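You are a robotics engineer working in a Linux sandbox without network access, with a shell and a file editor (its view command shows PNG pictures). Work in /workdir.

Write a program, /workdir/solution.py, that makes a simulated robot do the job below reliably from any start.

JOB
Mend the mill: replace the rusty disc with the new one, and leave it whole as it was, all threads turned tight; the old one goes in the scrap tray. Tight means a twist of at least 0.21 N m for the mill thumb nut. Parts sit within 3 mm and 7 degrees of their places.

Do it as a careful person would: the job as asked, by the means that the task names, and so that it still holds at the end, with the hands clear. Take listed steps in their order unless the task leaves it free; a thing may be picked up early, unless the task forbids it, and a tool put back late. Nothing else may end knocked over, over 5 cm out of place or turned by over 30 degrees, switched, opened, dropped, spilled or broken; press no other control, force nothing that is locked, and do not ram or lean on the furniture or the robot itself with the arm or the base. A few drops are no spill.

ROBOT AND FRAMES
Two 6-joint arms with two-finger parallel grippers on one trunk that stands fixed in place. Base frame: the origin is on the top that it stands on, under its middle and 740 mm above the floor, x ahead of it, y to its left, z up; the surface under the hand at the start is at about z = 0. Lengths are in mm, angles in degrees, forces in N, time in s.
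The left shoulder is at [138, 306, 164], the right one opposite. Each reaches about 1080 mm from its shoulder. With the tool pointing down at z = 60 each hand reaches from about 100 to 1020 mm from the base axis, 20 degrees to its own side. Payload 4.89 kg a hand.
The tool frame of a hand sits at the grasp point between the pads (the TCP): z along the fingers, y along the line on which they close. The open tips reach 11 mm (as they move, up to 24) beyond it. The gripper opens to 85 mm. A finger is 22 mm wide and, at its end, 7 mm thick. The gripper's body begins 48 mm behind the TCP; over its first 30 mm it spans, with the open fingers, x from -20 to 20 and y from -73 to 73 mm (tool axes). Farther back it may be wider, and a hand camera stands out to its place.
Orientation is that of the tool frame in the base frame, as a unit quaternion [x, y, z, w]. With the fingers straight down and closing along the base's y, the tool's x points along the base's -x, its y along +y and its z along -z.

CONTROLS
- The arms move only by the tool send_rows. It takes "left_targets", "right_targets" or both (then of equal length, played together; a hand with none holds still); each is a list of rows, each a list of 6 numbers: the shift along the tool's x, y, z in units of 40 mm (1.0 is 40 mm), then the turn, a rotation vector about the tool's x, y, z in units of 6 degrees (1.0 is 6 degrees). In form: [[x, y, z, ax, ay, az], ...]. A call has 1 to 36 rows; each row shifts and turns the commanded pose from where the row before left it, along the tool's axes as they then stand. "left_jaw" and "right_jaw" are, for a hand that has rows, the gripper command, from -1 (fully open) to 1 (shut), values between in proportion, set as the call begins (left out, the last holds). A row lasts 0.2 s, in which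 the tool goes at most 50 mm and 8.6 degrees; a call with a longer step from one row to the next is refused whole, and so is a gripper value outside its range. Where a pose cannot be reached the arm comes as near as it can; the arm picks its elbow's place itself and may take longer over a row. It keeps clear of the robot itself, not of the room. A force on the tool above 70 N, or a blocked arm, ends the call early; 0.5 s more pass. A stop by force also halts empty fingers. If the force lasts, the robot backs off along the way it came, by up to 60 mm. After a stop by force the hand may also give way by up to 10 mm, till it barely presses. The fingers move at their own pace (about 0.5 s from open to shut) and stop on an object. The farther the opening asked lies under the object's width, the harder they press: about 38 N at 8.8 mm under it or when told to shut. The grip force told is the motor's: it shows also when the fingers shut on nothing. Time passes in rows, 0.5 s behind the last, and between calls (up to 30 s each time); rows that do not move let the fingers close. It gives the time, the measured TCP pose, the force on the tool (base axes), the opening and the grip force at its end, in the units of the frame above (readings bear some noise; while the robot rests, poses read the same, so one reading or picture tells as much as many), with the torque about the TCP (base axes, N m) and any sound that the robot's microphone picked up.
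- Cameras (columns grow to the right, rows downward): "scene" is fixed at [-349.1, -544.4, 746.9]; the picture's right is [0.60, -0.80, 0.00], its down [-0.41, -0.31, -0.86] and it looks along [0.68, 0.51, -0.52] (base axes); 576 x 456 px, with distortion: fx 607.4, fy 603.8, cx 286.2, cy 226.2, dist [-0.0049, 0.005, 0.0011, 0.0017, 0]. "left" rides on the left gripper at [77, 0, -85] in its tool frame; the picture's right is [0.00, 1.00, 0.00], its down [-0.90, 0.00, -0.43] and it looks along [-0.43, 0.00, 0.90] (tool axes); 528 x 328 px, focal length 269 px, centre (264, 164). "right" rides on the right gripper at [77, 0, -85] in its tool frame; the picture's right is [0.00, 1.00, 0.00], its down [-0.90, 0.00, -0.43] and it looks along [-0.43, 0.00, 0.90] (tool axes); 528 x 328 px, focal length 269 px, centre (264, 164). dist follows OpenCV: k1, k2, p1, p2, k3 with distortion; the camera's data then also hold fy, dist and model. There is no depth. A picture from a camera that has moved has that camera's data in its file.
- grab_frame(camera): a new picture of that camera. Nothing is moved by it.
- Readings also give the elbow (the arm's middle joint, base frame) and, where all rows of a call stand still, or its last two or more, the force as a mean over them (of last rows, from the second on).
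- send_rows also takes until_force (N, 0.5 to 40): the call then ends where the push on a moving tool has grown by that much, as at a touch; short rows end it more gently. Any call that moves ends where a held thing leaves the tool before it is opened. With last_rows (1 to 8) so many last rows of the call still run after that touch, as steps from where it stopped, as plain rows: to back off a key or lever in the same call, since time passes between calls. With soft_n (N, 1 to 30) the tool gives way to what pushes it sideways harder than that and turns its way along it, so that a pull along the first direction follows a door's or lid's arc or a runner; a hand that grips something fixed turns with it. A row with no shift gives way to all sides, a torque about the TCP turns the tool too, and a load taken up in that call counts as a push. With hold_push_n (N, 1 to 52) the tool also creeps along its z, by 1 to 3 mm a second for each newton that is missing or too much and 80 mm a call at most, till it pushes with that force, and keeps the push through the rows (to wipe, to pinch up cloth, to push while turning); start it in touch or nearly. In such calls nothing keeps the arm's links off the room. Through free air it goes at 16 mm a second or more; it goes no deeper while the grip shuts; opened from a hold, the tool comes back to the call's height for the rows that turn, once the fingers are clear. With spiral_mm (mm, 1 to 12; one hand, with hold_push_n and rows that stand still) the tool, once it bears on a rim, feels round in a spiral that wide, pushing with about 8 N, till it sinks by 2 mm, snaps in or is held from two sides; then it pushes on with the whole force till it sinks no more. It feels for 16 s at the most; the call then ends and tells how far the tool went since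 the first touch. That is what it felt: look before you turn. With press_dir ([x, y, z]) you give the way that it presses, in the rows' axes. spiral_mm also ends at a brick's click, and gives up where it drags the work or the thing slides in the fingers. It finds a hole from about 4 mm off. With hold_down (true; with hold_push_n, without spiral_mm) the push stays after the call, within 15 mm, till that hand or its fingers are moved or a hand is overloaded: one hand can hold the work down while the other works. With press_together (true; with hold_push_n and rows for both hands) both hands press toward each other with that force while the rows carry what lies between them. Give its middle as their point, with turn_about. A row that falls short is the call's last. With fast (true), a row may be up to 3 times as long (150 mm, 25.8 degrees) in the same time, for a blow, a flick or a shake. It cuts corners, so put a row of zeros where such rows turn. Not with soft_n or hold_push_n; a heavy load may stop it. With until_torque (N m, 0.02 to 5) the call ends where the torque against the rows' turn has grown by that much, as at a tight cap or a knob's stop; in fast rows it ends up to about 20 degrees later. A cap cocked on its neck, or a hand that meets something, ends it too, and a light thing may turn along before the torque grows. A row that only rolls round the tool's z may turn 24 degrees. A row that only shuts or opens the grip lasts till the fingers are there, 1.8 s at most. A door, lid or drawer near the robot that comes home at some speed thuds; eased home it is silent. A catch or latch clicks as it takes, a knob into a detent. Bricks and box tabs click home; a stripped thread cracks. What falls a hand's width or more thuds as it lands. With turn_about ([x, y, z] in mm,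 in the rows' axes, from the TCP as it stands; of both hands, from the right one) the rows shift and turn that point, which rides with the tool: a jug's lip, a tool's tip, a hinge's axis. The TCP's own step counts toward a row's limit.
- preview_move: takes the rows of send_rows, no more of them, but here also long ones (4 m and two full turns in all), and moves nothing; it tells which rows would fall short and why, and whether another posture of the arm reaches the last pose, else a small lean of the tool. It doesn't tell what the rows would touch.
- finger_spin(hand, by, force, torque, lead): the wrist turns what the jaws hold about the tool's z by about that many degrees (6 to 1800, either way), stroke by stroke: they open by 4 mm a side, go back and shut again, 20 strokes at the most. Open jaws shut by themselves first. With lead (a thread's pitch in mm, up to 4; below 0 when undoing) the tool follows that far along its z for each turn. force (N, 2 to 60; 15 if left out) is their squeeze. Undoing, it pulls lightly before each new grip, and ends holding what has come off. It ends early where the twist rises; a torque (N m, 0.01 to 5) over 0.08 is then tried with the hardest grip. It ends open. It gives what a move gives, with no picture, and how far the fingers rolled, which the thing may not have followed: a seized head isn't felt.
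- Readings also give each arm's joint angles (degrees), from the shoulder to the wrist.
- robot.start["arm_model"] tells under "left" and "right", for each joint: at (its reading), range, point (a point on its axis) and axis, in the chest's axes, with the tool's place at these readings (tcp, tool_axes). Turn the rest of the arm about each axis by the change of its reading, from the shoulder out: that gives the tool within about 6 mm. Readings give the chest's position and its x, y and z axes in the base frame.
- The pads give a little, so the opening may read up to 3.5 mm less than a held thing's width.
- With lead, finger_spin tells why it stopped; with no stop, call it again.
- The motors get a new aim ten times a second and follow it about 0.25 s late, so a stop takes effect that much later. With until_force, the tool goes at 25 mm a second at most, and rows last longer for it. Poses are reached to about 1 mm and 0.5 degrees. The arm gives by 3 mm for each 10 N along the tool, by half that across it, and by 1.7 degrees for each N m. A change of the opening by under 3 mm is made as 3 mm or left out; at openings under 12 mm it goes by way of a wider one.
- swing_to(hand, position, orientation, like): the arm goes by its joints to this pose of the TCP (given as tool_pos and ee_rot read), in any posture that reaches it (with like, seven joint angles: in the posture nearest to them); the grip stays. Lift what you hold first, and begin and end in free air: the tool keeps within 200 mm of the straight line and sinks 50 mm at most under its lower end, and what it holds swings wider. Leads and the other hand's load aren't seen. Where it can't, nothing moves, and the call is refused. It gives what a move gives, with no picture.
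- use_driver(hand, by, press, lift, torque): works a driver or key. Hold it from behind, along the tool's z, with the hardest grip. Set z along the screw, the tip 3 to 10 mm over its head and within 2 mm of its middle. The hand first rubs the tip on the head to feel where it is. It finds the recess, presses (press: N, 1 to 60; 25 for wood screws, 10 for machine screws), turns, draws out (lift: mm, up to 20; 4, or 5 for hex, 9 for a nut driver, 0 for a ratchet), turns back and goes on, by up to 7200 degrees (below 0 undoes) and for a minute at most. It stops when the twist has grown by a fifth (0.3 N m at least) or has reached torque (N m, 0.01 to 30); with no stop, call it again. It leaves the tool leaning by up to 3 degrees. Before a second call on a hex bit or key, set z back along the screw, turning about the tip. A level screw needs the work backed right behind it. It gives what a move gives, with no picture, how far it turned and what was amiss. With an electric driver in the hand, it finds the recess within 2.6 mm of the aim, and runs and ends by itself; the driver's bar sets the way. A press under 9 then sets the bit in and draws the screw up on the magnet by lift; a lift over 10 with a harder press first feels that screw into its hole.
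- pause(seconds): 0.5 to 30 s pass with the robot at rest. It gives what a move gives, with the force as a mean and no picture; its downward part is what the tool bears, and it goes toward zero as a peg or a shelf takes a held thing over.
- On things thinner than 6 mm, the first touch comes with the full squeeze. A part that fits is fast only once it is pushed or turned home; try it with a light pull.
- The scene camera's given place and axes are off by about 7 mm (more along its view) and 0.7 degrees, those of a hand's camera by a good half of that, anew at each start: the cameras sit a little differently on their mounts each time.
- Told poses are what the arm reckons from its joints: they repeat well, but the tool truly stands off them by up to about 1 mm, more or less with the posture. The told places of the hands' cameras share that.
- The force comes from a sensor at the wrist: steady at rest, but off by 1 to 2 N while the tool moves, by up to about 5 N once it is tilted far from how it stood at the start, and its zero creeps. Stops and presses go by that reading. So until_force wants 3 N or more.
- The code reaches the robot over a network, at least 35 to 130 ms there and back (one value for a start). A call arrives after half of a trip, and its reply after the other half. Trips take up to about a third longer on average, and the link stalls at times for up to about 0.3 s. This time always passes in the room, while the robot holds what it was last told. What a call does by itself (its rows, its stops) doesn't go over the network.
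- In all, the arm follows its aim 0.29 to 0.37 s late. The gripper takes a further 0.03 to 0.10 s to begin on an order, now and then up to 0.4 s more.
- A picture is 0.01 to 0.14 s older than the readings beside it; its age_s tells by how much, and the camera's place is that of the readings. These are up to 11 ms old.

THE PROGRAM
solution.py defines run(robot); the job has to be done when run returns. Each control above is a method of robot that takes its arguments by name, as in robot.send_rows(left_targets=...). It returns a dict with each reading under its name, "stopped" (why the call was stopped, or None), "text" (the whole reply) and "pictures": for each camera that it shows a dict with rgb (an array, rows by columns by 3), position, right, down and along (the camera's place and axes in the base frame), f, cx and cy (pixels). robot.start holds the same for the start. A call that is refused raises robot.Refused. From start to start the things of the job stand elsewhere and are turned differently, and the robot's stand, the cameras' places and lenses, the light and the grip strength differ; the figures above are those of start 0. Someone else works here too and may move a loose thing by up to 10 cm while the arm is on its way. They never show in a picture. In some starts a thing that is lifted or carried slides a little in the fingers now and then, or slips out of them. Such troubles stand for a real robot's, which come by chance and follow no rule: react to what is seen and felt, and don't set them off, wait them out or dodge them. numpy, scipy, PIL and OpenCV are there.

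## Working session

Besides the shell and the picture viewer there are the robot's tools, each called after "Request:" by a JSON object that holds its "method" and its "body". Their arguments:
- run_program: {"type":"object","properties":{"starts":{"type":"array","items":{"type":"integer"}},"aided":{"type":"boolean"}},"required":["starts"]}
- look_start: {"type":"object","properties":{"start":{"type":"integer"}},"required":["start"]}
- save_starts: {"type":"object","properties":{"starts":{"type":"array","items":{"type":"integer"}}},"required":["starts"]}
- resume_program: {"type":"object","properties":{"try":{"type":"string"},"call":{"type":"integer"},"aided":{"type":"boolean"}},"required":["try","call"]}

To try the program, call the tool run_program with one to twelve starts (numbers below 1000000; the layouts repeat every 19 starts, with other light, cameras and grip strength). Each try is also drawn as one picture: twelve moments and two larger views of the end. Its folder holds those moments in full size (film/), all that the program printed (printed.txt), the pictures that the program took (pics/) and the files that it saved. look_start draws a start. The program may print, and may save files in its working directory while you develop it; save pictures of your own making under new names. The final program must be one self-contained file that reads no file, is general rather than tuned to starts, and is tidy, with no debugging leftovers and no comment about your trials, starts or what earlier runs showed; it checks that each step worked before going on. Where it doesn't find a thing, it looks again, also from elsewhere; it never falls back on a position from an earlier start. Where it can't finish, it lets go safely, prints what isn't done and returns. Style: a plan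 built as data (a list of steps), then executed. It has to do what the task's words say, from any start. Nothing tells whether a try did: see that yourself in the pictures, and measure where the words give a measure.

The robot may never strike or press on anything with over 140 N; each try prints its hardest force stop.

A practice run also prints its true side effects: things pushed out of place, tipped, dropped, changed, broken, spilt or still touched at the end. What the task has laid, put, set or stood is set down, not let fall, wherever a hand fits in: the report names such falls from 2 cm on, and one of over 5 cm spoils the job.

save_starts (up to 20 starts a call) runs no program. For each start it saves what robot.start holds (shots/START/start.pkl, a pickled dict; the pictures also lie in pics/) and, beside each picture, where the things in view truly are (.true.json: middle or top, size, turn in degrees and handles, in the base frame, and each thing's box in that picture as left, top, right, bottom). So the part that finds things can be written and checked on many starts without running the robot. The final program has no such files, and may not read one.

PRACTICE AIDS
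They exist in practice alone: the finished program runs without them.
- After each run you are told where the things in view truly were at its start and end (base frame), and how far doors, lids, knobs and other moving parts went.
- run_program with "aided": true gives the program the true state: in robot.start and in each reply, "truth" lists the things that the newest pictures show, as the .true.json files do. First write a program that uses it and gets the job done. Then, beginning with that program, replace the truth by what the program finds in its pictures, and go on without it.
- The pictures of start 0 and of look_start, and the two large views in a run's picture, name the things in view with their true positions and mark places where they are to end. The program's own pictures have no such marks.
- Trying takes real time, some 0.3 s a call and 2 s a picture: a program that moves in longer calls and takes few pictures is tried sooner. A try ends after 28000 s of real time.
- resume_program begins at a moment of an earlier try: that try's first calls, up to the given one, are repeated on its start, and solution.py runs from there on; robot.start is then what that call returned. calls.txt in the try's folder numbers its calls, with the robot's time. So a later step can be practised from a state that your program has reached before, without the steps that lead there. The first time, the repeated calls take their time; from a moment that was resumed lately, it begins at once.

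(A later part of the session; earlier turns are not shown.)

```bash
cd /workdir && cat src/d_job.py; cat dev/log.py
```

```text
# ---------------------------------------------------------------- the work

class Mender:
    """The steps of the job. Each one can be begun again after `recover`, wherever its part has got to."""

    def __init__(self, robot):
        self.robot = robot
        self.arm = Arm(robot, "left")
        self.right_arm = Arm(robot, "right")
        self.mount = np.zeros(6)
        self.bench = Bench()
        self.mill = None       # the foot of the spindle
        self.mounted = {}      # the places of the parts on the mill
        self.lying = {}        # those of the loose things on the bench
        self.held = None       # the part in the fingers
        self.grip = None       # how it lies there

    # -- moving

    def route(self, target):
        """Up, across and down to the target."""
        here, height = self.arm.aim, CLEAR_HEIGHT + (self.grip.offset[2] if self.held else 20)
        if apart(target.pos, here.pos) < 30 and abs(nearest(target.yaw - here.yaw, 0, 360)) < 20:
            return [target]
        return [pose.at_height(height) for pose in (here, target) if pose.pos[2] < height - 3] + [target]

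    def reaches(self, target):
        return self.arm.can_pass(self.route(target))

    def travel(self, target):
        for pose in self.route(target):
            self.arm.move(pose)

    # -- looking

    def look(self):
        self.arm.send([Arm.STILL])
        return Picture(self.robot.grab_frame(camera="left")["pictures"]["left"], self.mount)

    def bench_views(self):
        return [Pose(self.mill.pos + shift, 0, -10) for shift in BENCH_VIEWS]

    def sight(self, picture, part, near, reach):
        """The part's place in the picture, or None. As far as the picture bears out what was known, that holds."""
        place, quality = locate(picture, part, near, reach)
        known = self.lying.get(part)
        place = place.turned_near(known.turn if known else self.mill.turn, part.period)
        if known and abs(place.turn - known.turn) <= part.doubt:
            place = replace(place, turn=known.turn)
        if known and apart(place.pos, known.pos) < 2.5 and quality > 0.5 * part.sure:
            return replace(place, pos=known.pos)
        taken = any(apart(place.pos, other.pos) < 15 for other in self.others(part).values())
        return place if quality > part.sure and not taken else None

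    def guesses(self, part):
        """Where the part may be: at its last place, or wherever a wide view of the bench suggests it."""
        if part in self.lying:
            yield self.lying[part].pos
        for view in WIDE_VIEWS + self.bench_views():
            self.travel(view)
            picture = self.look()
            place, quality = locate(picture, part, picture.target, 450)
            if quality > 0.7 * part.sure:
                yield place.pos

    def sightings(self, part):
        """The guesses that a look from straight above bears out."""
        yaw = self.mill.turn + (part.grips[0].yaw if part.grips else -90)
        for near in self.guesses(part):
            views = [Pose(near + vec(ahead, 0, CLEAR_HEIGHT + 25), yaw) for ahead in (0, 120)]
            view = next(filter(self.reaches, views), None)
            if view:
                self.travel(view)
                picture = self.look()
                self.bench.add(picture)
                place = self.sight(picture, part, near, 150)
                if place:
                    yield place

    def inspect(self, part, place, grip):
        """Looks at a lying part from close by, with the hand upright if it reaches so."""
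        pose = grip.pose(place)
        view = Pose(place.pos + (part.height + 65) * UP, pose.yaw)
        self.travel(view if not pose.lean or self.reaches(view) else pose.at_height(view.pos[2]))
        return self.sight(self.look(), part, place.pos, 30)

    def find_tray(self):
        for place in self.sightings(TRAY):
            self.lying[TRAY] = place
            return place
        raise Trouble("the scrap tray is not to be seen")

    def has_slid(self):
        pose = self.arm.pose
        return not -6 < slide_of(self.look(), self.held, self.grip.place(pose), pose) < 4

    def others(self, part):
        return {other: place for other, place in {**self.lying, **self.mounted}.items() if other is not part}

    # -- taking up

    def underside(self):
        return self.grip.place(self.arm.pose).pos[2]

    def shut_on(self, part, pose, top):
        """Comes down from above that height and shuts the fingers; tells whether they have the part."""
        arm = self.arm
        self.travel(pose.at_height(top + 35))
        arm.jaws(part.opening)
        if arm.feel(pose, 6):
            raise Trouble(f"the fingers met something on the way to the {part.name}")
        arm.settle(pose)
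        arm.jaws(0)
        return abs(arm.width - part.width) < 3

    def hold(self, part, grip):
        self.mounted.pop(part, None)
        self.lying.pop(part, None)
        self.held, self.grip = part, grip
        self.arm.least_width = part.width - 4

    def best_grip(self, part, place):
        """The grip on a lying part that the arm can get to with the most room for the hand, or None."""
        self.bench.cap(place.pos, part.looks.radius + 15, 0)
        room = {grip: self.bench.room(hand_balls(grip.pose(place), part.opening), vec(0, 0), self.others(part))
                for grip in (part.grips if part in self.lying else part.grips[1:])}
        grips = sorted(room, key=lambda grip: grip.cost - 3 * min(room[grip], 10))
        return next((grip for grip in grips if room[grip] > -25 and self.reaches(grip.pose(place))), None)

    def take_from_bench(self, part):
        for place in self.sightings(part):
            grip = self.best_grip(part, place)
            place = grip and self.inspect(part, place, grip)
            if place:
                self.lying[part] = place
                if not self.shut_on(part, grip.pose(place), part.height):
                    raise Trouble(f"the fingers did not get the {part.name}")
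                return self.hold(part, grip)
        if part in self.lying and apart(self.lying[part].pos, self.mill.pos) < 15:
            self.mounted[part] = self.rest_of(part)
            del self.lying[part]
        raise Trouble(f"the {part.name} is not to be found within reach")

    def take_from_mill(self, part):
        grip = part.grips[0]
        if not self.shut_on(part, grip.pose(self.mounted[part]), SPINDLE_TOP):
            self.lying[part] = self.mill
            del self.mounted[part]
            raise Trouble(f"the {part.name} is not on the mill")
        self.hold(part, grip)

    def pick(self, part):
        """Takes the part up from wherever it is."""
        if part in self.mounted:
            self.take_from_mill(part)
        elif self.held is not part:
            self.take_from_bench(part)
        self.lift()

    def lift(self):
        arm = self.arm
        rise = SPINDLE_TOP + 12 - self.underside()
        if self.over_spindle() and rise > 0 and arm.feel(arm.aim.raised(rise), 30, step=5):
            raise Trouble(f"the {self.held.name} does not come off")
        arm.move(arm.aim.raised(CLEAR_HEIGHT - self.underside()))

    # -- putting down

    def over_spindle(self):
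        return apart(self.grip.place(self.arm.pose).pos, self.mill.pos) < 15

    def rest_of(self, part):
        """Where a part comes to rest when it is let down over the spindle."""
        return self.mill.raised(part.seat + (THREAD if part is NUT else 0))

    def let_go(self):
        """Opens the fingers and draws them clear, noting where that leaves the part."""
        arm, part = self.arm, self.held
        place = self.grip.place(arm.pose)
        if self.over_spindle():
            self.mounted[part] = replace(self.rest_of(part), turn=place.turn if part is NUT else self.mill.turn)
        else:
            self.lying[part] = replace(place, pos=vec(*place.pos[:2]))
        self.held, arm.least_width = None, 0
        arm.move(arm.aim.at_height(arm.pos[2] + 0.6))
        arm.jaws(part.opening)
        top = SPINDLE_TOP if part in self.mounted else part.height
        arm.move(arm.aim.at_height(max(top + 45, arm.pos[2] + 20)))

    def set_down(self, place):
        """Lowers the held part till it bears on what lies under it, and lets go."""
        pose = self.grip.pose(place)
        self.travel(pose.raised(50))
        if not self.arm.feel(pose.raised(-12), 5, step=3):
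            raise Trouble(f"the {self.held.name} did not come to rest")
        if self.underside() > place.pos[2] + 12 and not self.has_slid():
            self.bench.block(place.pos, 40)
            raise Trouble(f"something lies under the {self.held.name}")
        self.let_go()

    def free_spot(self):
        """A place on the bench with room for the held part and for the hand, now and when it comes back."""
        part, grips = self.held, {self.grip, self.held.grips[0]}
        turn = nearest(self.mill.turn, self.mill.turn + part.grips[0].yaw - self.grip.yaw, part.period)
        balls = [(about_z(turn) @ part.looks.middle, part.looks.radius)]
        balls += hand_balls(self.grip.pose(Place(vec(0, 0), turn)), part.opening)
        balls += hand_balls(part.grips[0].pose(Place(vec(0, 0), self.mill.turn)), part.opening)
        spots = self.bench.cells[::2, ::2].reshape(-1, 3)
        room = self.bench.room(balls, spots, self.others(part))
        cost = apart(spots, self.mill.pos + about_z(self.mill.turn) @ vec(*part.aside)) - 12 * np.minimum(room, 18)
        cost[(room < 3) | (apart(spots, self.arm.base) < 300)] = np.inf
        while np.isfinite(cost.min()):
            spot = spots[cost.argmin()]
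            if all(self.reaches(grip.pose(Place(spot, turn if grip is self.grip else self.mill.turn))) for grip in grips):
                return Place(spot, turn)
            cost[apart(spots, spot) < 45] = np.inf
        raise Trouble(f"there is no room for the {part.name}")

    def thread_on(self):
        """Lowers the held part over the spindle till it is home, feeling for the hole and for the key."""
        arm, part = self.arm, self.held
        place = self.rest_of(part)
        above = self.grip.pose(place).raised(SPINDLE_TOP - place.pos[2])
        self.travel(above.raised(40))
        if self.has_slid():
            raise Trouble(f"the {part.name} has slid in the fingers")
        arm.settle(above.raised(25))
        twists = iter((6, -6, 12, -12, 18, -18, 24, -24, 30))
        for _ in range(15):
            entered = self.underside() < SPINDLE_TOP - 14
            arm.feel(self.grip.pose(place).raised(-5), 12 if entered else 6, step=5)
            gap = self.underside() - place.pos[2]
            if gap < 3.5:
                return
            if not entered and self.underside() < SPINDLE_TOP - 14:
                continue
            if self.has_slid():
                raise Trouble(f"the {part.name} has slid in the fingers")
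            if abs(gap - part.key) < 2.5:
                place = replace(place, turn=self.mill.turn + next(twists, 0))
                arm.move(arm.aim.raised(3))
                arm.move(self.grip.pose(place).at_height(arm.aim.pos[2]))
            else:
                arm.spiral(5, 8)
                place = replace(place, pos=vec(*self.grip.place(arm.pose).pos[:2], place.pos[2]))
        raise Trouble(f"the {part.name} does not go home")

    # -- the nut

    def grip_nut(self, stroke):
        """Shuts the fingers on the nut's flats, with the wrist wound back for that stroke."""
        arm, place = self.arm, self.mounted[NUT]
        self.travel(Pose(self.mill.pos + (SPINDLE_TOP + 45) * UP, arm.aim.yaw))
        yaw = nearest(NUT.grips[0].yaw, arm.aim.yaw - arm.wind - stroke / 2 - place.turn, NUT.period)
        grip = replace(NUT.grips[0], yaw=yaw)
        arm.move(grip.pose(place).at_height(SPINDLE_TOP + 45))
        if not self.shut_on(NUT, grip.pose(place), SPINDLE_TOP):
            raise Trouble("the fingers did not get the thumb nut")
        return grip

    def turn_nut(self, stroke, **options):
        """Turns the nut along its thread; tells whether the stroke ran to its end."""
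        arm, place = self.arm, self.mounted[NUT]
        before = arm.wind
        done = arm.roll(stroke, -PITCH * stroke / 360, **options)
        turned = stroke if done else arm.wind - before
        height = np.clip(place.pos[2] + PITCH * turned / 360, NUT.seat, NUT.seat + THREAD + PITCH)
        self.mounted[NUT] = Place(vec(*place.pos[:2], height), place.turn + turned)
        return done

    def regrip_nut(self, grip, stroke):
        """Opens, winds the wrist back and shuts again; tells the new grip."""
        arm, grip = self.arm, replace(grip, yaw=grip.yaw - stroke)
        arm.jaws(42)
        arm.roll(-stroke)
        arm.settle(grip.pose(self.mounted[NUT]))
        arm.jaws(0)
        if abs(arm.width - NUT.width) > 3:
            raise Trouble("the fingers lost the thumb nut")
        return grip

    # -- the steps

    def clear_right_arm(self):
        for pose in [self.right_arm.aim.at_height(480), *RIGHT_ARM_WAY]:
            self.right_arm.move(pose)

    def find_mill(self):
        """Finds the mill, then looks at it from four sides, which also tells how the camera sits."""
        self.mount, pictures = np.zeros(6), []
        for view in WIDE_VIEWS:
            self.travel(view)
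            pictures.append(self.look())
        mill, quality = max((locate(picture, MILL, picture.target, 400) for picture in pictures), key=lambda f: f[1])
        if quality > MILL.sure:
            self.travel(Pose(mill.pos + (CLEAR_HEIGHT + 20) * UP))
            pictures.append(self.look())
            mill, quality = locate(pictures[-1], MILL, mill.pos, 50)
        if quality < MILL.sure:
            raise Trouble("the mill is not to be seen")
        for shift, yaw, lean in ((vec(0, 0, 225), 90, 0), (vec(0, 0, 225), -90, 0), (vec(30, 0, 280), 0, -20)):
            self.travel(Pose(mill.pos + shift, yaw, lean))
            pictures.append(self.look())
        mount, mill, misfit = calibrate(pictures[len(WIDE_VIEWS):], mill.turned_near(0, 360))
        if misfit > 0.8:
            raise Trouble("the views of the mill do not agree")
        self.mount, self.mill = mount, mill
        self.mounted = {part: mill.raised(part.seat) for part in (OLD_DISC, RUNNER, AUGER, HOPPER, CRANK, NUT)}
        for picture in pictures:
            picture.remount(mount)
            self.bench.add(picture)
        self.bench.block(mill.pos, 60)
        self.bench.cap(mill.pos, 115, HOUSING_TOP)
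        self.bench.block(mill.pos, 15)

    def survey(self):
        """Maps the free bench and finds the scrap tray."""
        for view in self.bench_views():
            self.travel(view)
            picture = self.look()
            self.bench.add(picture)
            tray, quality = locate(picture, TRAY, picture.target, 450)
            if quality > TRAY.sure and TRAY not in self.lying:
                self.lying[TRAY] = tray.turned_near(self.mill.turn, TRAY.period)
        tray = self.lying.get(TRAY) or self.find_tray()
        self.bench.cap(tray.pos, TRAY.looks.radius + 15, TRAY.height)

    def unscrew(self):
        """Undoes the nut till it follows a light pull."""
        arm = self.arm
        grip = self.grip_nut(STROKE)
        for _ in range(13):
            if not self.turn_nut(STROKE):
                raise Trouble("the thumb nut does not turn")
            near_end = self.mounted[NUT].pos[2] > NUT.seat + THREAD - 2 * PITCH
            if near_end and not arm.feel(arm.aim.raised(6), 7, step=2) and arm.width > NUT.width - 3:
                return self.hold(NUT, grip)
            grip = self.regrip_nut(grip, STROKE)
        raise Trouble("the thumb nut does not come off its thread")

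    def lay_aside(self, part):
        self.pick(part)
        self.set_down(self.free_spot())
        if not self.inspect(part, self.lying[part], self.grip):
            raise Trouble(f"the {part.name} is not where it was put")

    def scrap(self):
        self.pick(OLD_DISC)
        tray = self.find_tray()
        places = [Place(tray.pos + TRAY_FLOOR * UP, self.mill.turn + turn) for turn in (0, 45, -45, 90, -90, 135)]
        place = next((place for place in places if self.reaches(self.grip.pose(place))), None)
        if not place:
            raise Trouble("the scrap tray is out of reach")
        self.set_down(place)
        if apart(self.find_tray().pos, self.lying[OLD_DISC].pos) > 30:
            raise Trouble("the rusty disc missed the scrap tray")

    def put_on(self, part):
        if part in self.mounted:
            self.lay_aside(part)
        self.pick(part)
        if self.grip is not part.grips[0]:
            raise Trouble(f"the {part.name} lay awkwardly")
        self.thread_on()
        self.let_go()

    def tighten(self):
        """Runs the nut down till the twist rises, then draws it tight by small turns."""
        arm = self.arm
        grip = self.grip_nut(-STROKE)
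        for _ in range(13):
            near_end = self.mounted[NUT].pos[2] < NUT.seat + 1.6 * PITCH
            if not self.turn_nut(-STROKE, step=9 if near_end else 22.5, until_torque=0.12):
                break
            grip = self.regrip_nut(grip, -STROKE)
        else:
            raise Trouble("the thumb nut does not take its thread")
        for _ in range(15):
            if not self.turn_nut(-4, step=2) or arm.twist > TIGHT:
                break
        if arm.twist < TIGHT:
            raise Trouble("the thumb nut does not draw tight")
        self.withdraw()
        if self.mounted[NUT].pos[2] > NUT.seat + 2 * PITCH:
            raise Trouble("the thumb nut binds above its seat")

    def check_mill(self):
        self.travel(Pose(self.mill.pos + (CLEAR_HEIGHT + 20) * UP))
        place, quality = locate(self.look(), MILL, self.mill.pos, 20)
        self.travel(WIDE_VIEWS[-1])
        if quality < MILL.sure or apart(place.pos, self.mill.pos) > 3 or abs(nearest(place.turn - self.mill.turn, 0, 360)) > 7:
            raise Trouble("the mill does not look as it did")

    # -- when something goes wrong

    def withdraw(self):
        """Opens the empty fingers a little and draws them straight up."""
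        arm = self.arm
        arm.jaws(min(max(arm.width + 14, 35), 85))
        arm.move(arm.aim.at_height(max(arm.pos[2], CLEAR_HEIGHT + 20)))

    def fingers_empty(self):
        on_spindle = apart(self.arm.pos, self.mill.pos) < 15 and self.arm.pos[2] < SPINDLE_TOP + 25
        return self.arm.width < (11 if on_spindle else 3)

    def recover(self):
        """Leaves the hand empty, open and high up. A held part goes to a free spot or, failing that, straight down."""
        for tries_left in (3, 2, 1, 0):
            try:
                if self.held and self.fingers_empty():
                    self.let_go()
                elif self.held and tries_left > 1:
                    self.lift()
                    self.set_down(self.free_spot())
                elif self.held:
                    self.arm.feel(self.arm.aim.at_height(10), 5)
                    self.let_go()
                return self.withdraw()
            except Trouble:
                continue


PLAN = [
    ("move the right arm out of the way", Mender.clear_right_arm),
    ("find the mill", Mender.find_mill),
    ("look over the bench", Mender.survey),
    ("undo the thumb nut", Mender.unscrew),
    ("take off the thumb nut", Mender.lay_aside, NUT),
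    ("take off the crank", Mender.lay_aside, CRANK),
    ("take off the hopper", Mender.lay_aside, HOPPER),
    ("take off the auger", Mender.lay_aside, AUGER),
    ("take off the runner", Mender.lay_aside, RUNNER),
    ("put the rusty disc in the scrap tray", Mender.scrap),
    ("lay the new disc ready", Mender.lay_aside, NEW_DISC),
    ("put on the new disc", Mender.put_on, NEW_DISC),
    ("put on the runner", Mender.put_on, RUNNER),
    ("put on the auger", Mender.put_on, AUGER),
    ("put on the hopper", Mender.put_on, HOPPER),
    ("put on the crank", Mender.put_on, CRANK),
    ("put on the thumb nut", Mender.put_on, NUT),
    ("screw the thumb nut tight", Mender.tighten),
    ("check the mill and draw the hand clear", Mender.check_mill),
]


def succeeds(mender, title, step, *arguments):
    for _ in range(ATTEMPTS):
        try:
            step(mender, *arguments)
            return True
        except Trouble as trouble:
            print(f"Could not {title}: {trouble}.")
            mender.recover()
    return False


def run(robot):
    mender = Mender(robot)
    for number, step in enumerate(PLAN):
        if not succeeds(mender, *step):
            print("Not done: " + "; ".join(title for title, *_ in PLAN[number:]) + ".")
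            return
    print("The mill is mended.")


# ---- development only
import pickle, sys
NAMES = {'thumb nut':'mill thumb nut','crank':'mill crank','hopper':'corn hopper','auger':'feed auger','runner':'mill runner','rusty disc':'rusty disc','new disc':'new disc','scrap tray':'scrap tray','mill':'corn hopper'}
class Tap:
    def __init__(s, robot):
        s.r = robot; s.start = robot.start; s.Refused = robot.Refused; s.n = 0; s.k = 0; s.f = open('log.txt','w',buffering=1); s.truth = {}; s.seen = {}; s.m = None; s.last = robot.start
        s.keep(robot.start)
    def keep(s, r):
        s.seen = {t['name']: t for t in r.get('truth') or []}; s.truth.update(s.seen)
    def __getattr__(s, name):
        def call(**k):
            who = []; f = sys._getframe(1)
            while f and len(who) < 4:
                if f.f_code.co_name not in ('wrapped', '<genexpr>', 'follow'): who.append(f.f_code.co_name)
                f = f.f_back
            s.n += 1
            r = getattr(s.r, name)(**k)
            if name == 'grab_frame':
                s.keep(r); s.k += 1; p = dict(r['pictures'][k['camera']]); m = s.m
                p['rgb'] = cv2.imencode('.png', p['rgb'][:, :, ::-1])[1].tobytes()
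                held = getattr(m.held, 'name', None)
                pickle.dump(dict(pic=p, truth=r.get('truth'), pos=m.arm.pos, rot=m.arm.rot, width=m.arm.width, held=held, who=who, step=s.step_, call=s.n,
                                 grip=m.grip and (m.grip.offset, m.grip.yaw, m.grip.lean), mount=m.mount, mill=m.mill and (m.mill.pos, m.mill.turn),
                                 lying={q.name: (l.pos, l.turn) for q, l in m.lying.items()}), open('p%03d.pkl' % s.k, 'wb'))
                o = ''
                if held and NAMES[held] in s.seen:
                    t = true_place(held, s.seen); e = m.grip.place(m.arm.pose)
                    o = 'HELD %s off %s turn %.1f tilt %s' % (held, np.round(about_z(-m.arm.pose.yaw) @ (t.pos - e.pos), 1), nearest(t.turn - e.turn, 0, m.held.period), s.seen[NAMES[held]]['tilt'])
                print(s.n, 'PIC p%03d' % s.k, who[1:3], o, file=s.f)
            elif name != 'preview_move':
                h = 'right' if 'right_targets' in k else 'left'; R = Rotation.from_quat(r[h+'_ee_rot']).as_matrix(); s.last = r
                ex = {a: b for a, b in r.items() if not a.startswith(('left_', 'right_', 'chest', 'pictures', 'truth', 'text', 'arm_model', 't', 'stopped')) and 'allow' not in a}
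                st = (r['stopped'] or '').replace('(left hand)', '').replace('the force on the tool changed by as much as was asked', 'FORCE').replace('; the commanded pose is now the measured one', '')
                if who[1] != 'look' or st or ex: print(s.n, 't%.0f' % r['t'], '<'.join(who[1:]), r[h+'_tool_pos'], 'yaw %.1f tilt %.1f' % (math.degrees(math.atan2(-R[0,1], R[1,1])), math.degrees(math.acos(min(1, -R[2,2])))), 'F', r[h+'_contact_force'], 'T', r[h+'_torque'][2], 'w', r[h+'_width'], st[:160], ex or '', file=s.f)
            elif 'every row is in reach' not in r['text']: print(s.n, 'preview', who[2:], r['text'][:140].replace('\n',' '), file=s.f)
            return r
        return call
    step_ = ''
def true_place(name, truth):
    t = truth[NAMES[name]]; turn = t['yaw'] + 90; p = vec(*t['centre'][:2], t['foot_top_z'][0])
    if name == 'crank': p = p + about_z(turn) @ vec(0, 39.75)
    return Place(p, turn)
TAP = []
def note(text):
    if TAP: print('   #', text, file=TAP[0].f)
_init = Mender.__init__
def init(self, robot): _init(self, robot); robot.m = self
Mender.__init__ = init
_succeeds = succeeds
def succeeds(mender, title, step, *a):
    TAP[0].step_ = title; note('STEP ' + title)
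    def wrapped(*a):
        try: step(*a)
        except Trouble as t: note('TROUBLE %s' % t); raise
    return _succeeds(mender, title, wrapped, *a)
_locate = locate
def locate(picture, part, near, reach, depth_step=0):
    p, q = _locate(picture, part, near, reach, depth_step)
    if TAP and sys._getframe(1).f_code.co_name not in ('calibrate', 'fit_at'):
        s = TAP[0]; o = ''
        if NAMES[part.name] in s.truth:
            t = true_place(part.name, s.truth); o = 'err %s %.1f tilt %s%s' % (np.round(p.pos - t.pos, 1), nearest(p.turn - t.turn, 0, part.period), s.truth[NAMES[part.name]]['tilt'], '' if NAMES[part.name] in s.seen else ' (not in view)')
        k = s.m.lying.get(part)
        note('LOCATE %s q %.2f at %s %.0f reach %d %s %s' % (part.name, q, np.round(p.pos[:2], 1), p.turn, reach, 'known %.1f %.1f' % (apart(k.pos, p.pos), nearest(p.turn - k.turn, 0, part.period)) if k else '', o))
    return p, q
_calibrate = calibrate
def calibrate(*a):
    r = _calibrate(*a); note('CALIBRATE mount %s mill %s %.1f misfit %.2f' % (np.round(r[0], 1), np.round(r[1].pos[:2], 1), r[1].turn, r[2])); return r
_slide_of = slide_of
def slide_of(*a):
    r = _slide_of(*a); note('SLIDE %s %.1f' % (a[1].name, r)); return r
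def _spy(name):
    old = getattr(Mender, name)
    def wrapped(self, *a):
        r = old(self, *a); note('%s %s' % (name.upper(), (np.round(r.pos - self.mill.pos)[:2], round(r.turn)) if isinstance(r, Place) else r and (r.yaw, r.lean))); return r
    setattr(Mender, name, wrapped)
_spy('free_spot'); _spy('best_grip')
_run = run
def run(robot): TAP[:] = [Tap(robot)]; _run(TAP[0])
```

```bash
cd /workdir && ls runs | tail -5; grep -E "#|PIC.*HELD|preview|stopped" runs/019_start13/log.txt | cut -c1-190
```

```text
018_start6
018_start7
018_start9
019_start13
019_start3
   # STEP move the right arm out of the way
   # STEP find the mill
   # LOCATE mill q 0.32 at [275.6 144.1] -0 reach 400  err [  5.6   4.1 -39. ] -0.2 tilt 0
   # LOCATE mill q 0.45 at [272.2 139.3] 355 reach 400  err [  2.2  -0.7 -39. ] -4.9 tilt 0
   # LOCATE mill q 0.44 at [272.2 139.5] 3 reach 50  err [  2.2  -0.5 -39. ] 2.8 tilt 0
   # CALIBRATE mount [ 1.5 -1.7  3.6  0.2 -0.1 -0.3] mill [270.1 140.5] -0.1 misfit 0.15
   # STEP look over the bench
   # LOCATE scrap tray q 0.66 at [332.7 439. ] -0 reach 450  err [ 2.7 -1.   0. ] -0.5 tilt 0 (not in view)
   # LOCATE scrap tray q 0.52 at [332.3 442.8] 0 reach 450 known 3.8 0.8 err [2.3 2.8 0. ] 0.2 tilt 0 (not in view)
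   # LOCATE scrap tray q 0.64 at [329.8 439.9] -1 reach 450 known 3.0 -0.1 err [-0.2 -0.1  0. ] -0.6 tilt 0 (not in view)
   # STEP undo the thumb nut
81 t144 feel<unscrew<succeeds [270.1, 140.1, 193.8] yaw 112.2 tilt 0.2 F [-0.6, -0.1, -0.8] T 0.01 w 28.8 stopped in row 3 : FORCE; the commanded pose now lies on the row's line, as far alon
87 t156 feel<unscrew<succeeds [270.3, 140.0, 193.9] yaw 112.3 tilt 0.1 F [-0.4, -0.3, -0.5] T 0.0 w 28.8 stopped in row 3 : FORCE; the commanded pose now lies on the row's line, as far along
95 t169 feel<unscrew<succeeds [270.4, 140.2, 196.4] yaw 112.4 tilt 0.3 F [0.4, -0.1, -0.8] T -0.01 w 28.8 stopped in row 3 : FORCE; the commanded pose now lies on the row's line, as far alon
   # STEP take off the thumb nut
   # FREE_SPOT (array([200., 370.]), 2385)
108 t195 feel<set_down<lay_aside [470.2, 510.1, 27.0] yaw 67.3 tilt 0.3 F [0.7, 0.1, 0.7] T 0.01 w 28.8 stopped in row 19 : FORCE; the commanded pose now lies on the row's line, as far along
   # LOCATE thumb nut q 0.53 at [469.9 510.1] 8 reach 30 known 0.3 7.8 err [-0.1  1.1  0. ] 7.6 tilt 0
   # STEP take off the crank
   # FREE_SPOT (array([100., 170.]), 0)
129 t228 feel<set_down<lay_aside [370.5, 310.2, 26.8] yaw 89.8 tilt 0.3 F [0.6, 0.0, 0.8] T 0.03 w 28.8 stopped in row 19 : FORCE; the commanded pose now lies on the row's line, as far along
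   # LOCATE crank q 0.52 at [370.2 308.7] 0 reach 30 known 1.5 0.3 err [ 0.2 -0.   0. ] 0.1 tilt 0
   # STEP take off the hopper
   # FREE_SPOT (array([310., 470.]), 0)
149 t266 feel<set_down<lay_aside [580.3, 679.9, 107.8] yaw 89.8 tilt 0.2 F [0.1, 0.2, -2.5] T -0.01 w 8.0 stopped in row 17 : FORCE; the commanded pose now lies on the row's line, as far alo
   # LOCATE hopper q 0.31 at [579.5 612.1] -0 reach 30 known 1.8 -0.1 err [0.5 1.1 0. ] -0.2 tilt 0
   # STEP take off the auger
   # FREE_SPOT (array([150., 490.]), 0)
171 t310 feel<set_down<lay_aside [420.2, 629.8, 67.7] yaw -90.0 tilt 0.3 F [0.3, 0.1, 0.4] T 0.0 w 30.0 stopped in row 19 : FORCE; the commanded pose now lies on the row's line, as far along
   # LOCATE auger q 0.41 at [420.  629.1] 54 reach 30 known 0.7 -6.2 err [0.  0.1 0. ] -6.2 tilt 0
   # STEP take off the runner
   # FREE_SPOT (array([220., 200.]), 0)
192 t352 feel<set_down<lay_aside [490.4, 343.2, 25.3] yaw -90.1 tilt 33.2 F [-0.7, 0.1, -1.7] T -0.01 w 56.0 stopped in row 19 : FORCE; the commanded pose now lies on the row's line, as far 
   # LOCATE runner q 0.45 at [490.3 337.9] 0 reach 30 known 0.3 0.6 err [0.3 0.9 0. ] -0.5 tilt 0
   # STEP put the rusty disc in the scrap tray
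214 PIC p015 ['sightings', 'find_tray'] HELD rusty disc off [ -9.4   0.2 -19.9] turn 0.3 tilt 33
   # LOCATE scrap tray q 0.57 at [330.  441.1] -0 reach 150 known 3.4 0.2 err [0.  1.1 0. ] -0.2 tilt 0
217 t395 feel<set_down<scrap [330.5, 445.4, 28.7] yaw -90.3 tilt 32.8 F [-0.4, 0.0, -2.0] T -0.04 w 56.0 stopped in row 19 : FORCE; the commanded pose now lies on the row's line, as far alon
   # LOCATE scrap tray q 0.55 at [330.2 441.1] -0 reach 150 known 0.1 0.2 err [0.2 1.1 0. ] -0.2 tilt 0
   # STEP lay the new disc ready
   # LOCATE new disc q 0.32 at [145.8 217. ] 57 reach 450  err [ 1.8 -0.   0. ] -0.2 tilt 0
   # LOCATE new disc q 0.30 at [143.8 216.5] 57 reach 150  err [-0.2 -0.5  0. ] -0.4 tilt 0
232 preview ['best_grip', 'take_from_bench'] left hand would fall short: row 15 (row 15: the arm would meet the robot's body; short by 48.0 mm and 0.0 degrees; another posture of the ar
233 preview ['best_grip', 'take_from_bench'] left hand would fall short: row 6, 7 (row 6: the arm would meet the robot's body; short by 6.0 mm and 0.0 degrees; no clear posture reaches 
234 preview ['best_grip', 'take_from_bench'] left hand would fall short: row 14, 15 (row 14: the arm would meet the robot's body; short by 40.0 mm and 0.0 degrees; no clear posture reac
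235 preview ['best_grip', 'take_from_bench'] left hand would fall short: row 6, 7 (row 6: the arm would meet the robot's body; short by 89.0 mm and 0.0 degrees; no clear posture reaches
236 preview ['best_grip', 'take_from_bench'] left hand would fall short: row 8 (row 8: the arm would meet the robot's body; short by 36.0 mm and 0.0 degrees; no clear posture reaches th
237 preview ['best_grip', 'take_from_bench'] left hand would fall short: row 14 (row 14: the arm would meet the robot's body; short by 37.0 mm and 0.0 degrees; no clear posture reaches 
238 preview ['best_grip', 'take_from_bench'] left hand would fall short: row 8 (row 8: the arm would meet the robot's body; short by 47.0 mm and 0.0 degrees; no clear posture reaches th
239 preview ['best_grip', 'take_from_bench'] left hand would fall short: row 5 (row 5: the arm would meet the robot's body; short by 36.0 mm and 0.0 degrees; no clear posture reaches th
240 preview ['best_grip', 'take_from_bench'] left hand would fall short: row 7, 8 (row 7: the arm would meet the robot's body; short by 15.0 mm and 0.0 degrees; another posture of the a
241 preview ['best_grip', 'take_from_bench'] left hand would fall short: row 7, 8 (row 7: the arm would meet the robot's body; short by 15.0 mm and 0.0 degrees; another posture of the a
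242 preview ['best_grip', 'take_from_bench'] left hand would fall short: row 12, 13, 14 (row 12: the arm would meet the robot's body; short by 4.0 mm and 0.0 degrees; no clear posture r
243 preview ['best_grip', 'take_from_bench'] left hand would fall short: row 4, 5 (row 4: the arm would meet the robot's body; short by 110.0 mm and 0.0 degrees; no clear posture reache
   # BEST_GRIP (-60, -20)
   # LOCATE new disc q 0.50 at [142.7 216.5] 57 reach 30  err [-1.3 -0.5  0. ] 0.0 tilt 0
   # FREE_SPOT (array([330., 200.]), 0)
262 t443 feel<set_down<lay_aside [601.1, 337.7, 23.8] yaw -60.1 tilt 20.1 F [0.5, 0.6, -2.9] T 0.07 w 56.0 stopped in row 19 : FORCE; the commanded pose now lies on the row's line, as far al
   # LOCATE new disc q 0.53 at [599.4 341.1] 0 reach 30 known 0.8 0.2 err [-0.6  1.1  0. ] 0.1 tilt 0
   # STEP put on the new disc
   # LOCATE new disc q 0.56 at [599.9 340.3] -0 reach 150 known 0.3 -0.1 err [-0.1  0.3  0. ] -0.2 tilt 0
   # BEST_GRIP (-90, 33)
   # LOCATE new disc q 0.55 at [599.6 341.1] 0 reach 30 known 0.8 0.1 err [-0.4  1.1  0. ] 0.0 tilt 0
289 PIC p023 ['has_slid', 'thread_on'] HELD new disc off [ 0.3 -0.5 -0.3] turn 0.0 tilt 0
   # SLIDE new disc -1.2
292 t482 feel<thread_on<put_on [270.2, 145.4, 114.5] yaw -90.1 tilt 33.1 F [-0.8, 0.0, -3.0] T -0.01 w 55.6 stopped in row 25 : FORCE; the commanded pose now lies on the row's line, as far a
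293 t484 feel<thread_on<put_on [270.6, 145.2, 79.5] yaw -90.2 tilt 33.0 F [-0.2, 0.1, -2.2] T -0.02 w 55.6 stopped in row 9 : FORCE; the commanded pose now lies on the row's line, as far alo
295 PIC p024 ['has_slid', 'thread_on'] HELD new disc off [-0.4 -0.4 -3.4] turn 4.2 tilt 1
   # SLIDE new disc -2.6
300 PIC p025 ['has_slid', 'thread_on'] HELD new disc off [-0.4 -0.1 -2.8] turn 3.9 tilt 1
   # SLIDE new disc -3.0
303 t492 feel<thread_on<put_on [271.2, 145.7, 72.8] yaw -96.0 tilt 32.9 F [-0.8, 0.4, -2.5] T 0.0 w 55.6 stopped in row 4 : FORCE; the commanded pose now lies on the row's line, as far along
   # STEP put on the runner
   # LOCATE runner q 0.47 at [490.1 338. ] 0 reach 150 known 0.4 0.4 err [0.1 1.  0. ] -0.8 tilt 0
   # BEST_GRIP (-90, 33)
   # LOCATE runner q 0.44 at [490.3 338. ] 1 reach 30 known 0.3 0.9 err [0.3 1.  0. ] -0.2 tilt 0
326 PIC p028 ['has_slid', 'thread_on'] HELD runner off [ 1.  -0.4 -1. ] turn 0.0 tilt 0
   # SLIDE runner -0.2
330 t531 feel<thread_on<put_on [270.2, 145.8, 86.5] yaw -90.0 tilt 33.2 F [-0.6, 0.0, -2.3] T 0.01 w 56.0 stopped in row 30 : FORCE; the commanded pose now lies on the row's line, as far alo
   # STEP put on the auger
   # LOCATE auger q 0.45 at [420.2 629.2] -3 reach 150 known 0.6 -3.2 err [0.2 0.2 0. ] -3.2 tilt 0
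   # BEST_GRIP (-90, 0.0)
   # LOCATE auger q 0.42 at [419.8 628.9] 58 reach 30 known 1.0 -2.4 err [-0.2 -0.1  0. ] -2.4 tilt 0
354 PIC p031 ['has_slid', 'thread_on'] HELD auger off [ 0.2 -0.7 -0.6] turn 4.8 tilt 1
   # SLIDE auger -0.1
357 t570 feel<thread_on<put_on [270.4, 140.4, 146.0] yaw -89.9 tilt 0.2 F [-0.1, 0.5, 1.4] T 0.0 w 29.5 stopped in row 26 : FORCE; the commanded pose now lies on the row's line, as far along
   # STEP put on the hopper
   # LOCATE hopper q 0.44 at [579.1 612.2] 0 reach 150 known 2.1 0.2 err [0.1 1.2 0. ] 0.0 tilt 0
   # BEST_GRIP (90, 0.0)
   # LOCATE hopper q 0.32 at [579.4 612.1] -0 reach 30 known 1.9 0.0 err [0.4 1.1 0. ] -0.1 tilt 0
381 PIC p034 ['has_slid', 'thread_on'] HELD hopper off [ 0.7 -0.2 -0.9] turn 0.2 tilt 0
   # SLIDE hopper 0.0
384 t615 feel<thread_on<put_on [270.8, 210.2, 138.9] yaw 89.8 tilt 0.3 F [-0.1, -0.3, -2.3] T 0.02 w 8.0 stopped in row 34 : FORCE; the commanded pose now lies on the row's line, as far alon
   # STEP put on the crank
   # LOCATE crank q 0.58 at [369.9 308.4] 0 reach 150 known 1.9 0.2 err [-0.1 -0.4  0. ] 0.0 tilt 0
   # BEST_GRIP (90, 0.0)
   # LOCATE crank q 0.53 at [370.4 308.8] -0 reach 30 known 1.4 0.0 err [0.4 0.  0. ] -0.1 tilt 0
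408 PIC p037 ['has_slid', 'thread_on'] HELD crank off [-1.   0.3  0.9] turn 0.2 tilt 0
   # SLIDE crank -3.0
411 t649 feel<thread_on<put_on [270.0, 140.7, 170.2] yaw 89.8 tilt 0.3 F [-0.4, 0.5, 1.0] T 0.01 w 28.8 stopped in row 13 : FORCE; the commanded pose now lies on the row's line, as far along
   # STEP put on the thumb nut
   # LOCATE thumb nut q 0.61 at [469.6 510.7] 44 reach 150 known 0.8 -1.2 err [-0.4  1.7  0. ] -1.4 tilt 0
   # BEST_GRIP (67.5, 0.0)
   # LOCATE thumb nut q 0.57 at [469.3 510.4] -2 reach 30 known 0.9 -1.6 err [-0.7  1.4  0. ] -1.8 tilt 0
434 PIC p040 ['has_slid', 'thread_on'] HELD thumb nut off [-0.1 -0.2  0.4] turn 0.2 tilt 1
   # SLIDE thumb nut -0.9
436 t686 feel<thread_on<put_on [270.5, 140.2, 194.8] yaw 67.3 tilt 0.2 F [0.2, -0.3, 0.6] T -0.01 w 28.8 stopped in row 8 : FORCE; the commanded pose now lies on the row's line, as far along
   # STEP screw the thumb nut tight
494 t798 roll<turn_nut<tighten [270.3, 140.6, 188.5] yaw 92.4 tilt 0.2 F [0.8, 1.1, 0.0] T -0.13 w 28.8 stopped in row 4 : the torque grew by the amount asked 
   # STEP check the mill and draw the hand clear
   # LOCATE mill q 0.51 at [270.1 141.5] 1 reach 20  err [  0.1   0.5 -39. ] 1.0 tilt 0
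```

```bash
cd /workdir && awk '/STEP put on the runner/,/STEP put on the hopper/' runs/019_start3/log.txt | cut -c1-210; ls runs/019_start3; cat runs/019_start3/printed.txt
```

```text
   # STEP put on the runner
320 t524 move<travel<sightings [220.0, -53.5, 311.1] yaw -89.7 tilt 33.2 F [2.1, 2.6, -1.4] T -0.19 w 72.5  
321 t526 move<travel<sightings [430.8, 149.0, 315.5] yaw -90.2 tilt 0.3 F [-0.1, -0.1, 0.1] T 0.02 w 72.5  
323 PIC p028 ['sightings', 'take_from_bench'] 
   # LOCATE runner q 0.46 at [430.6 149.7] 3 reach 150 known 0.4 2.8 err [-0.4  0.7  0. ] -0.1 tilt 0
   # BEST_GRIP (-90, 33)
326 t530 move<travel<inspect [430.8, 149.6, 89.5] yaw -90.2 tilt 0.1 F [0.1, 0.5, 0.4] T 0.03 w 72.5  
328 PIC p029 ['inspect', 'take_from_bench'] 
   # LOCATE runner q 0.45 at [430.7 149.3] 3 reach 30 known 0.2 3.3 err [-0.3  0.3  0. ] 0.4 tilt 0
329 t532 move<travel<shut_on [430.3, 154.4, 60.7] yaw -89.4 tilt 32.9 F [2.2, 2.7, -0.6] T -0.16 w 72.5  
330 t534 jaws<shut_on<take_from_bench [430.2, 154.4, 60.5] yaw -89.4 tilt 32.8 F [1.8, 3.2, -0.6] T -0.15 w 72.5  
331 t536 feel<shut_on<take_from_bench [430.8, 155.4, 24.5] yaw -90.0 tilt 32.9 F [2.0, 2.6, -1.0] T -0.14 w 72.5  
332 t537 move<settle<shut_on [430.8, 155.4, 24.6] yaw -89.9 tilt 32.8 F [1.8, 3.2, -1.2] T -0.13 w 72.5  
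333 t538 move<settle<shut_on [430.5, 154.4, 24.7] yaw -89.9 tilt 32.8 F [1.7, 3.1, -1.2] T -0.14 w 72.5  
334 t540 jaws<shut_on<take_from_bench [430.3, 153.5, 24.8] yaw -89.9 tilt 32.8 F [1.0, 2.9, -0.9] T -0.14 w 56.0  
335 t542 move<lift<pick [430.6, 153.7, 314.2] yaw -89.9 tilt 32.8 F [1.9, 2.7, -4.4] T -0.17 w 56.0  
336 t544 move<travel<thread_on [220.8, -54.9, 314.7] yaw -89.9 tilt 32.9 F [1.9, 2.6, -4.1] T -0.16 w 56.0  
337 t546 move<travel<thread_on [220.3, -54.1, 243.4] yaw -89.7 tilt 33.0 F [1.9, 3.0, -4.0] T -0.14 w 56.0  
339 PIC p030 ['has_slid', 'thread_on'] HELD runner off [-0.4 -0.4 -0.6] turn 2.9 tilt 0
   # SLIDE runner -0.6
340 t548 move<settle<thread_on [220.7, -55.2, 227.7] yaw -89.9 tilt 32.9 F [1.9, 2.9, -4.0] T -0.15 w 56.0  
341 t548 move<settle<thread_on [220.6, -55.1, 227.9] yaw -89.8 tilt 33.0 F [1.5, 2.7, -3.9] T -0.13 w 56.0  
342 t549 move<settle<thread_on [219.7, -54.7, 227.2] yaw -89.8 tilt 33.0 F [2.1, 2.6, -3.9] T -0.17 w 56.0  
343 t556 feel<thread_on<put_on [220.2, -56.7, 87.4] yaw -89.9 tilt 32.9 F [1.6, 3.4, -3.8] T -0.14 w 55.2 stopped in row 30 : FORCE; the commanded pose now lies on the row's line, as far along as the tool got 
344 t557 move<let_go<put_on [220.2, -56.7, 87.6] yaw -89.9 tilt 33.0 F [1.5, 3.3, -4.0] T -0.13 w 55.2  
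345 t558 jaws<let_go<put_on [220.3, -56.7, 87.6] yaw -89.8 tilt 33.0 F [1.7, 2.9, -1.0] T -0.14 w 72.0  
346 t560 move<let_go<put_on [219.8, -55.6, 223.6] yaw -89.7 tilt 33.1 F [1.6, 2.3, -1.5] T -0.16 w 72.0  
   # STEP put on the auger
348 t561 move<travel<sightings [219.4, -55.3, 310.0] yaw -89.9 tilt 33.0 F [1.9, 2.7, -1.6] T -0.17 w 72.0  
349 t565 move<travel<sightings [369.2, 430.3, 313.8] yaw -89.8 tilt 0.7 F [0.0, 0.6, -0.2] T 0.01 w 72.0  
351 PIC p031 ['sightings', 'take_from_bench'] 
   # LOCATE auger q 0.37 at [370.7 430. ] 36 reach 150 known 0.8 -24.2 err [0.7 0.  0. ] -24.0 tilt 0
   # BEST_GRIP (-90, 0.0)
353 t567 move<travel<inspect [369.7, 430.6, 138.5] yaw -89.8 tilt 0.3 F [0.2, 0.4, 0.2] T 0.02 w 72.0  
355 PIC p032 ['inspect', 'take_from_bench'] 
   # LOCATE auger q 0.45 at [369.8 430. ] 7 reach 30 known 0.7 6.5 err [-0.2 -0.   0. ] 6.6 tilt 0
356 t569 move<travel<shut_on [369.8, 430.6, 109.4] yaw -89.8 tilt 0.2 F [0.7, 0.3, 0.6] T 0.02 w 72.0  
357 t570 jaws<shut_on<take_from_bench [369.8, 430.6, 109.5] yaw -89.8 tilt 0.3 F [0.5, 0.5, 0.0] T 0.03 w 59.9  
358 t573 feel<shut_on<take_from_bench [370.1, 430.7, 67.6] yaw -89.8 tilt 0.3 F [0.0, 0.2, 0.4] T 0.02 w 59.9  
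359 t574 move<settle<shut_on [370.1, 430.7, 67.8] yaw -89.8 tilt 0.3 F [0.2, 0.7, 0.5] T 0.02 w 59.9  
360 t576 jaws<shut_on<take_from_bench [370.1, 430.5, 67.7] yaw -89.8 tilt 0.4 F [0.0, 0.1, 0.8] T 0.01 w 30.0  
361 t578 move<lift<pick [370.4, 429.7, 357.3] yaw -89.8 tilt 0.1 F [0.0, 0.4, -1.0] T 0.0 w 29.7  
362 t582 move<travel<thread_on [221.2, -60.2, 356.2] yaw -89.8 tilt 0.2 F [0.4, 0.8, -1.0] T 0.01 w 29.7  
363 t583 move<travel<thread_on [220.8, -59.1, 284.8] yaw -89.8 tilt 0.2 F [0.5, 0.6, -0.4] T 0.0 w 29.7  
365 PIC p033 ['has_slid', 'thread_on'] HELD auger off [ 0.9  0.2 -1.6] turn -6.2 tilt 0
   # SLIDE auger -1.6
366 t585 move<settle<thread_on [220.9, -59.2, 269.8] yaw -89.8 tilt 0.2 F [0.3, 0.1, -0.8] T 0.03 w 29.7  
367 t586 move<settle<thread_on [220.5, -60.5, 270.1] yaw -89.8 tilt 0.2 F [-0.1, 0.2, -1.0] T 0.02 w 29.7  
368 t587 move<settle<thread_on [220.0, -59.2, 271.0] yaw -89.8 tilt 0.2 F [0.0, 0.2, -1.0] T 0.01 w 29.7  
369 t593 feel<thread_on<put_on [220.4, -59.6, 153.1] yaw -89.8 tilt 0.1 F [0.7, 0.3, 1.1] T 0.02 w 29.7 stopped in row 27 : FORCE; the commanded pose now lies on the row's line, as far along as the tool got 
370 t594 feel<thread_on<put_on [220.0, -59.6, 153.0] yaw -89.8 tilt 0.2 F [0.1, 0.1, 1.2] T 0.02 w 29.7 stopped in row 3 : FORCE; the commanded pose now lies on the row's line, as far along as the tool got 
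372 PIC p034 ['has_slid', 'thread_on'] HELD auger off [ 1.4 -0.  -1.5] turn -6.2 tilt 0
   # SLIDE auger -0.5
373 t596 move<thread_on<put_on [219.7, -59.5, 156.1] yaw -89.8 tilt 0.2 F [0.3, 0.2, -1.2] T 0.01 w 29.7  
374 t596 move<thread_on<put_on [219.9, -59.7, 156.6] yaw -83.9 tilt 0.1 F [0.2, 0.8, -1.1] T 0.0 w 29.7  
375 t598 feel<thread_on<put_on [220.4, -59.7, 152.5] yaw -83.9 tilt 0.1 F [0.4, -0.1, 0.6] T 0.01 w 29.7 stopped in row 4 : FORCE; the commanded pose now lies on the row's line, as far along as the tool got 
377 PIC p035 ['has_slid', 'thread_on'] HELD auger off [ 0.3 -0.4 -1. ] turn -7.1 tilt 0
   # SLIDE auger -0.4
378 t600 move<thread_on<put_on [220.5, -59.7, 155.8] yaw -83.9 tilt 0.3 F [0.1, 0.1, -1.6] T 0.01 w 29.7  
379 t601 move<thread_on<put_on [220.4, -59.7, 155.7] yaw -95.7 tilt 0.2 F [-0.1, 0.1, -1.2] T 0.01 w 29.7  
380 t602 feel<thread_on<put_on [220.4, -59.7, 153.0] yaw -95.7 tilt 0.1 F [0.1, 0.6, 0.8] T 0.01 w 29.7 stopped in row 4 : FORCE; the commanded pose now lies on the row's line, as far along as the tool got 
382 PIC p036 ['has_slid', 'thread_on'] HELD auger off [ 1.3 -0.3 -1.5] turn -7.3 tilt 0
   # SLIDE auger 0.5
383 t604 move<thread_on<put_on [220.3, -59.8, 155.6] yaw -95.7 tilt 0.2 F [-0.1, 0.5, -1.7] T 0.0 w 29.7  
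384 t605 move<thread_on<put_on [219.9, -59.4, 156.0] yaw -77.7 tilt 0.3 F [0.5, 0.4, -1.0] T 0.01 w 29.7  
385 t607 feel<thread_on<put_on [220.0, -59.5, 146.6] yaw -77.7 tilt 0.3 F [0.0, 0.6, 0.8] T 0.03 w 29.7 stopped in row 4 : FORCE; the commanded pose now lies on the row's line, as far along as the tool got 
386 t608 move<let_go<put_on [219.8, -59.6, 147.1] yaw -77.7 tilt 0.3 F [0.1, 0.1, -1.0] T 0.02 w 29.7  
387 t609 jaws<let_go<put_on [219.8, -59.7, 147.1] yaw -77.7 tilt 0.3 F [0.5, 0.2, 0.2] T 0.02 w 59.9  
388 t610 move<let_go<put_on [220.3, -59.2, 223.6] yaw -77.7 tilt 0.2 F [0.5, 0.4, -0.5] T -0.01 w 59.9  
   # STEP put on the hopper
calls.txt
film
film.png
log.txt
p001.pkl
p002.pkl
p003.pkl
p004.pkl
p005.pkl
p006.pkl
p007.pkl
p008.pkl
p009.pkl
p010.pkl
p011.pkl
p012.pkl
p013.pkl
p014.pkl
p015.pkl
p016.pkl
p017.pkl
p018.pkl
p019.pkl
p020.pkl
p021.pkl
p022.pkl
p023.pkl
p024.pkl
p025.pkl
p026.pkl
p027.pkl
p028.pkl
p029.pkl
p030.pkl
p031.pkl
p032.pkl
p033.pkl
p034.pkl
p035.pkl
p036.pkl
p037.pkl
p038.pkl
p039.pkl
p040.pkl
p041.pkl
p042.pkl
p043.pkl
p044.pkl
p045.pkl
p046.pkl
pics
printed.txt
solution.py
Could not take off the runner: the part slipped out of the fingers.
Could not lay the new disc ready: the part slipped out of the fingers.
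The mill is mended.
```

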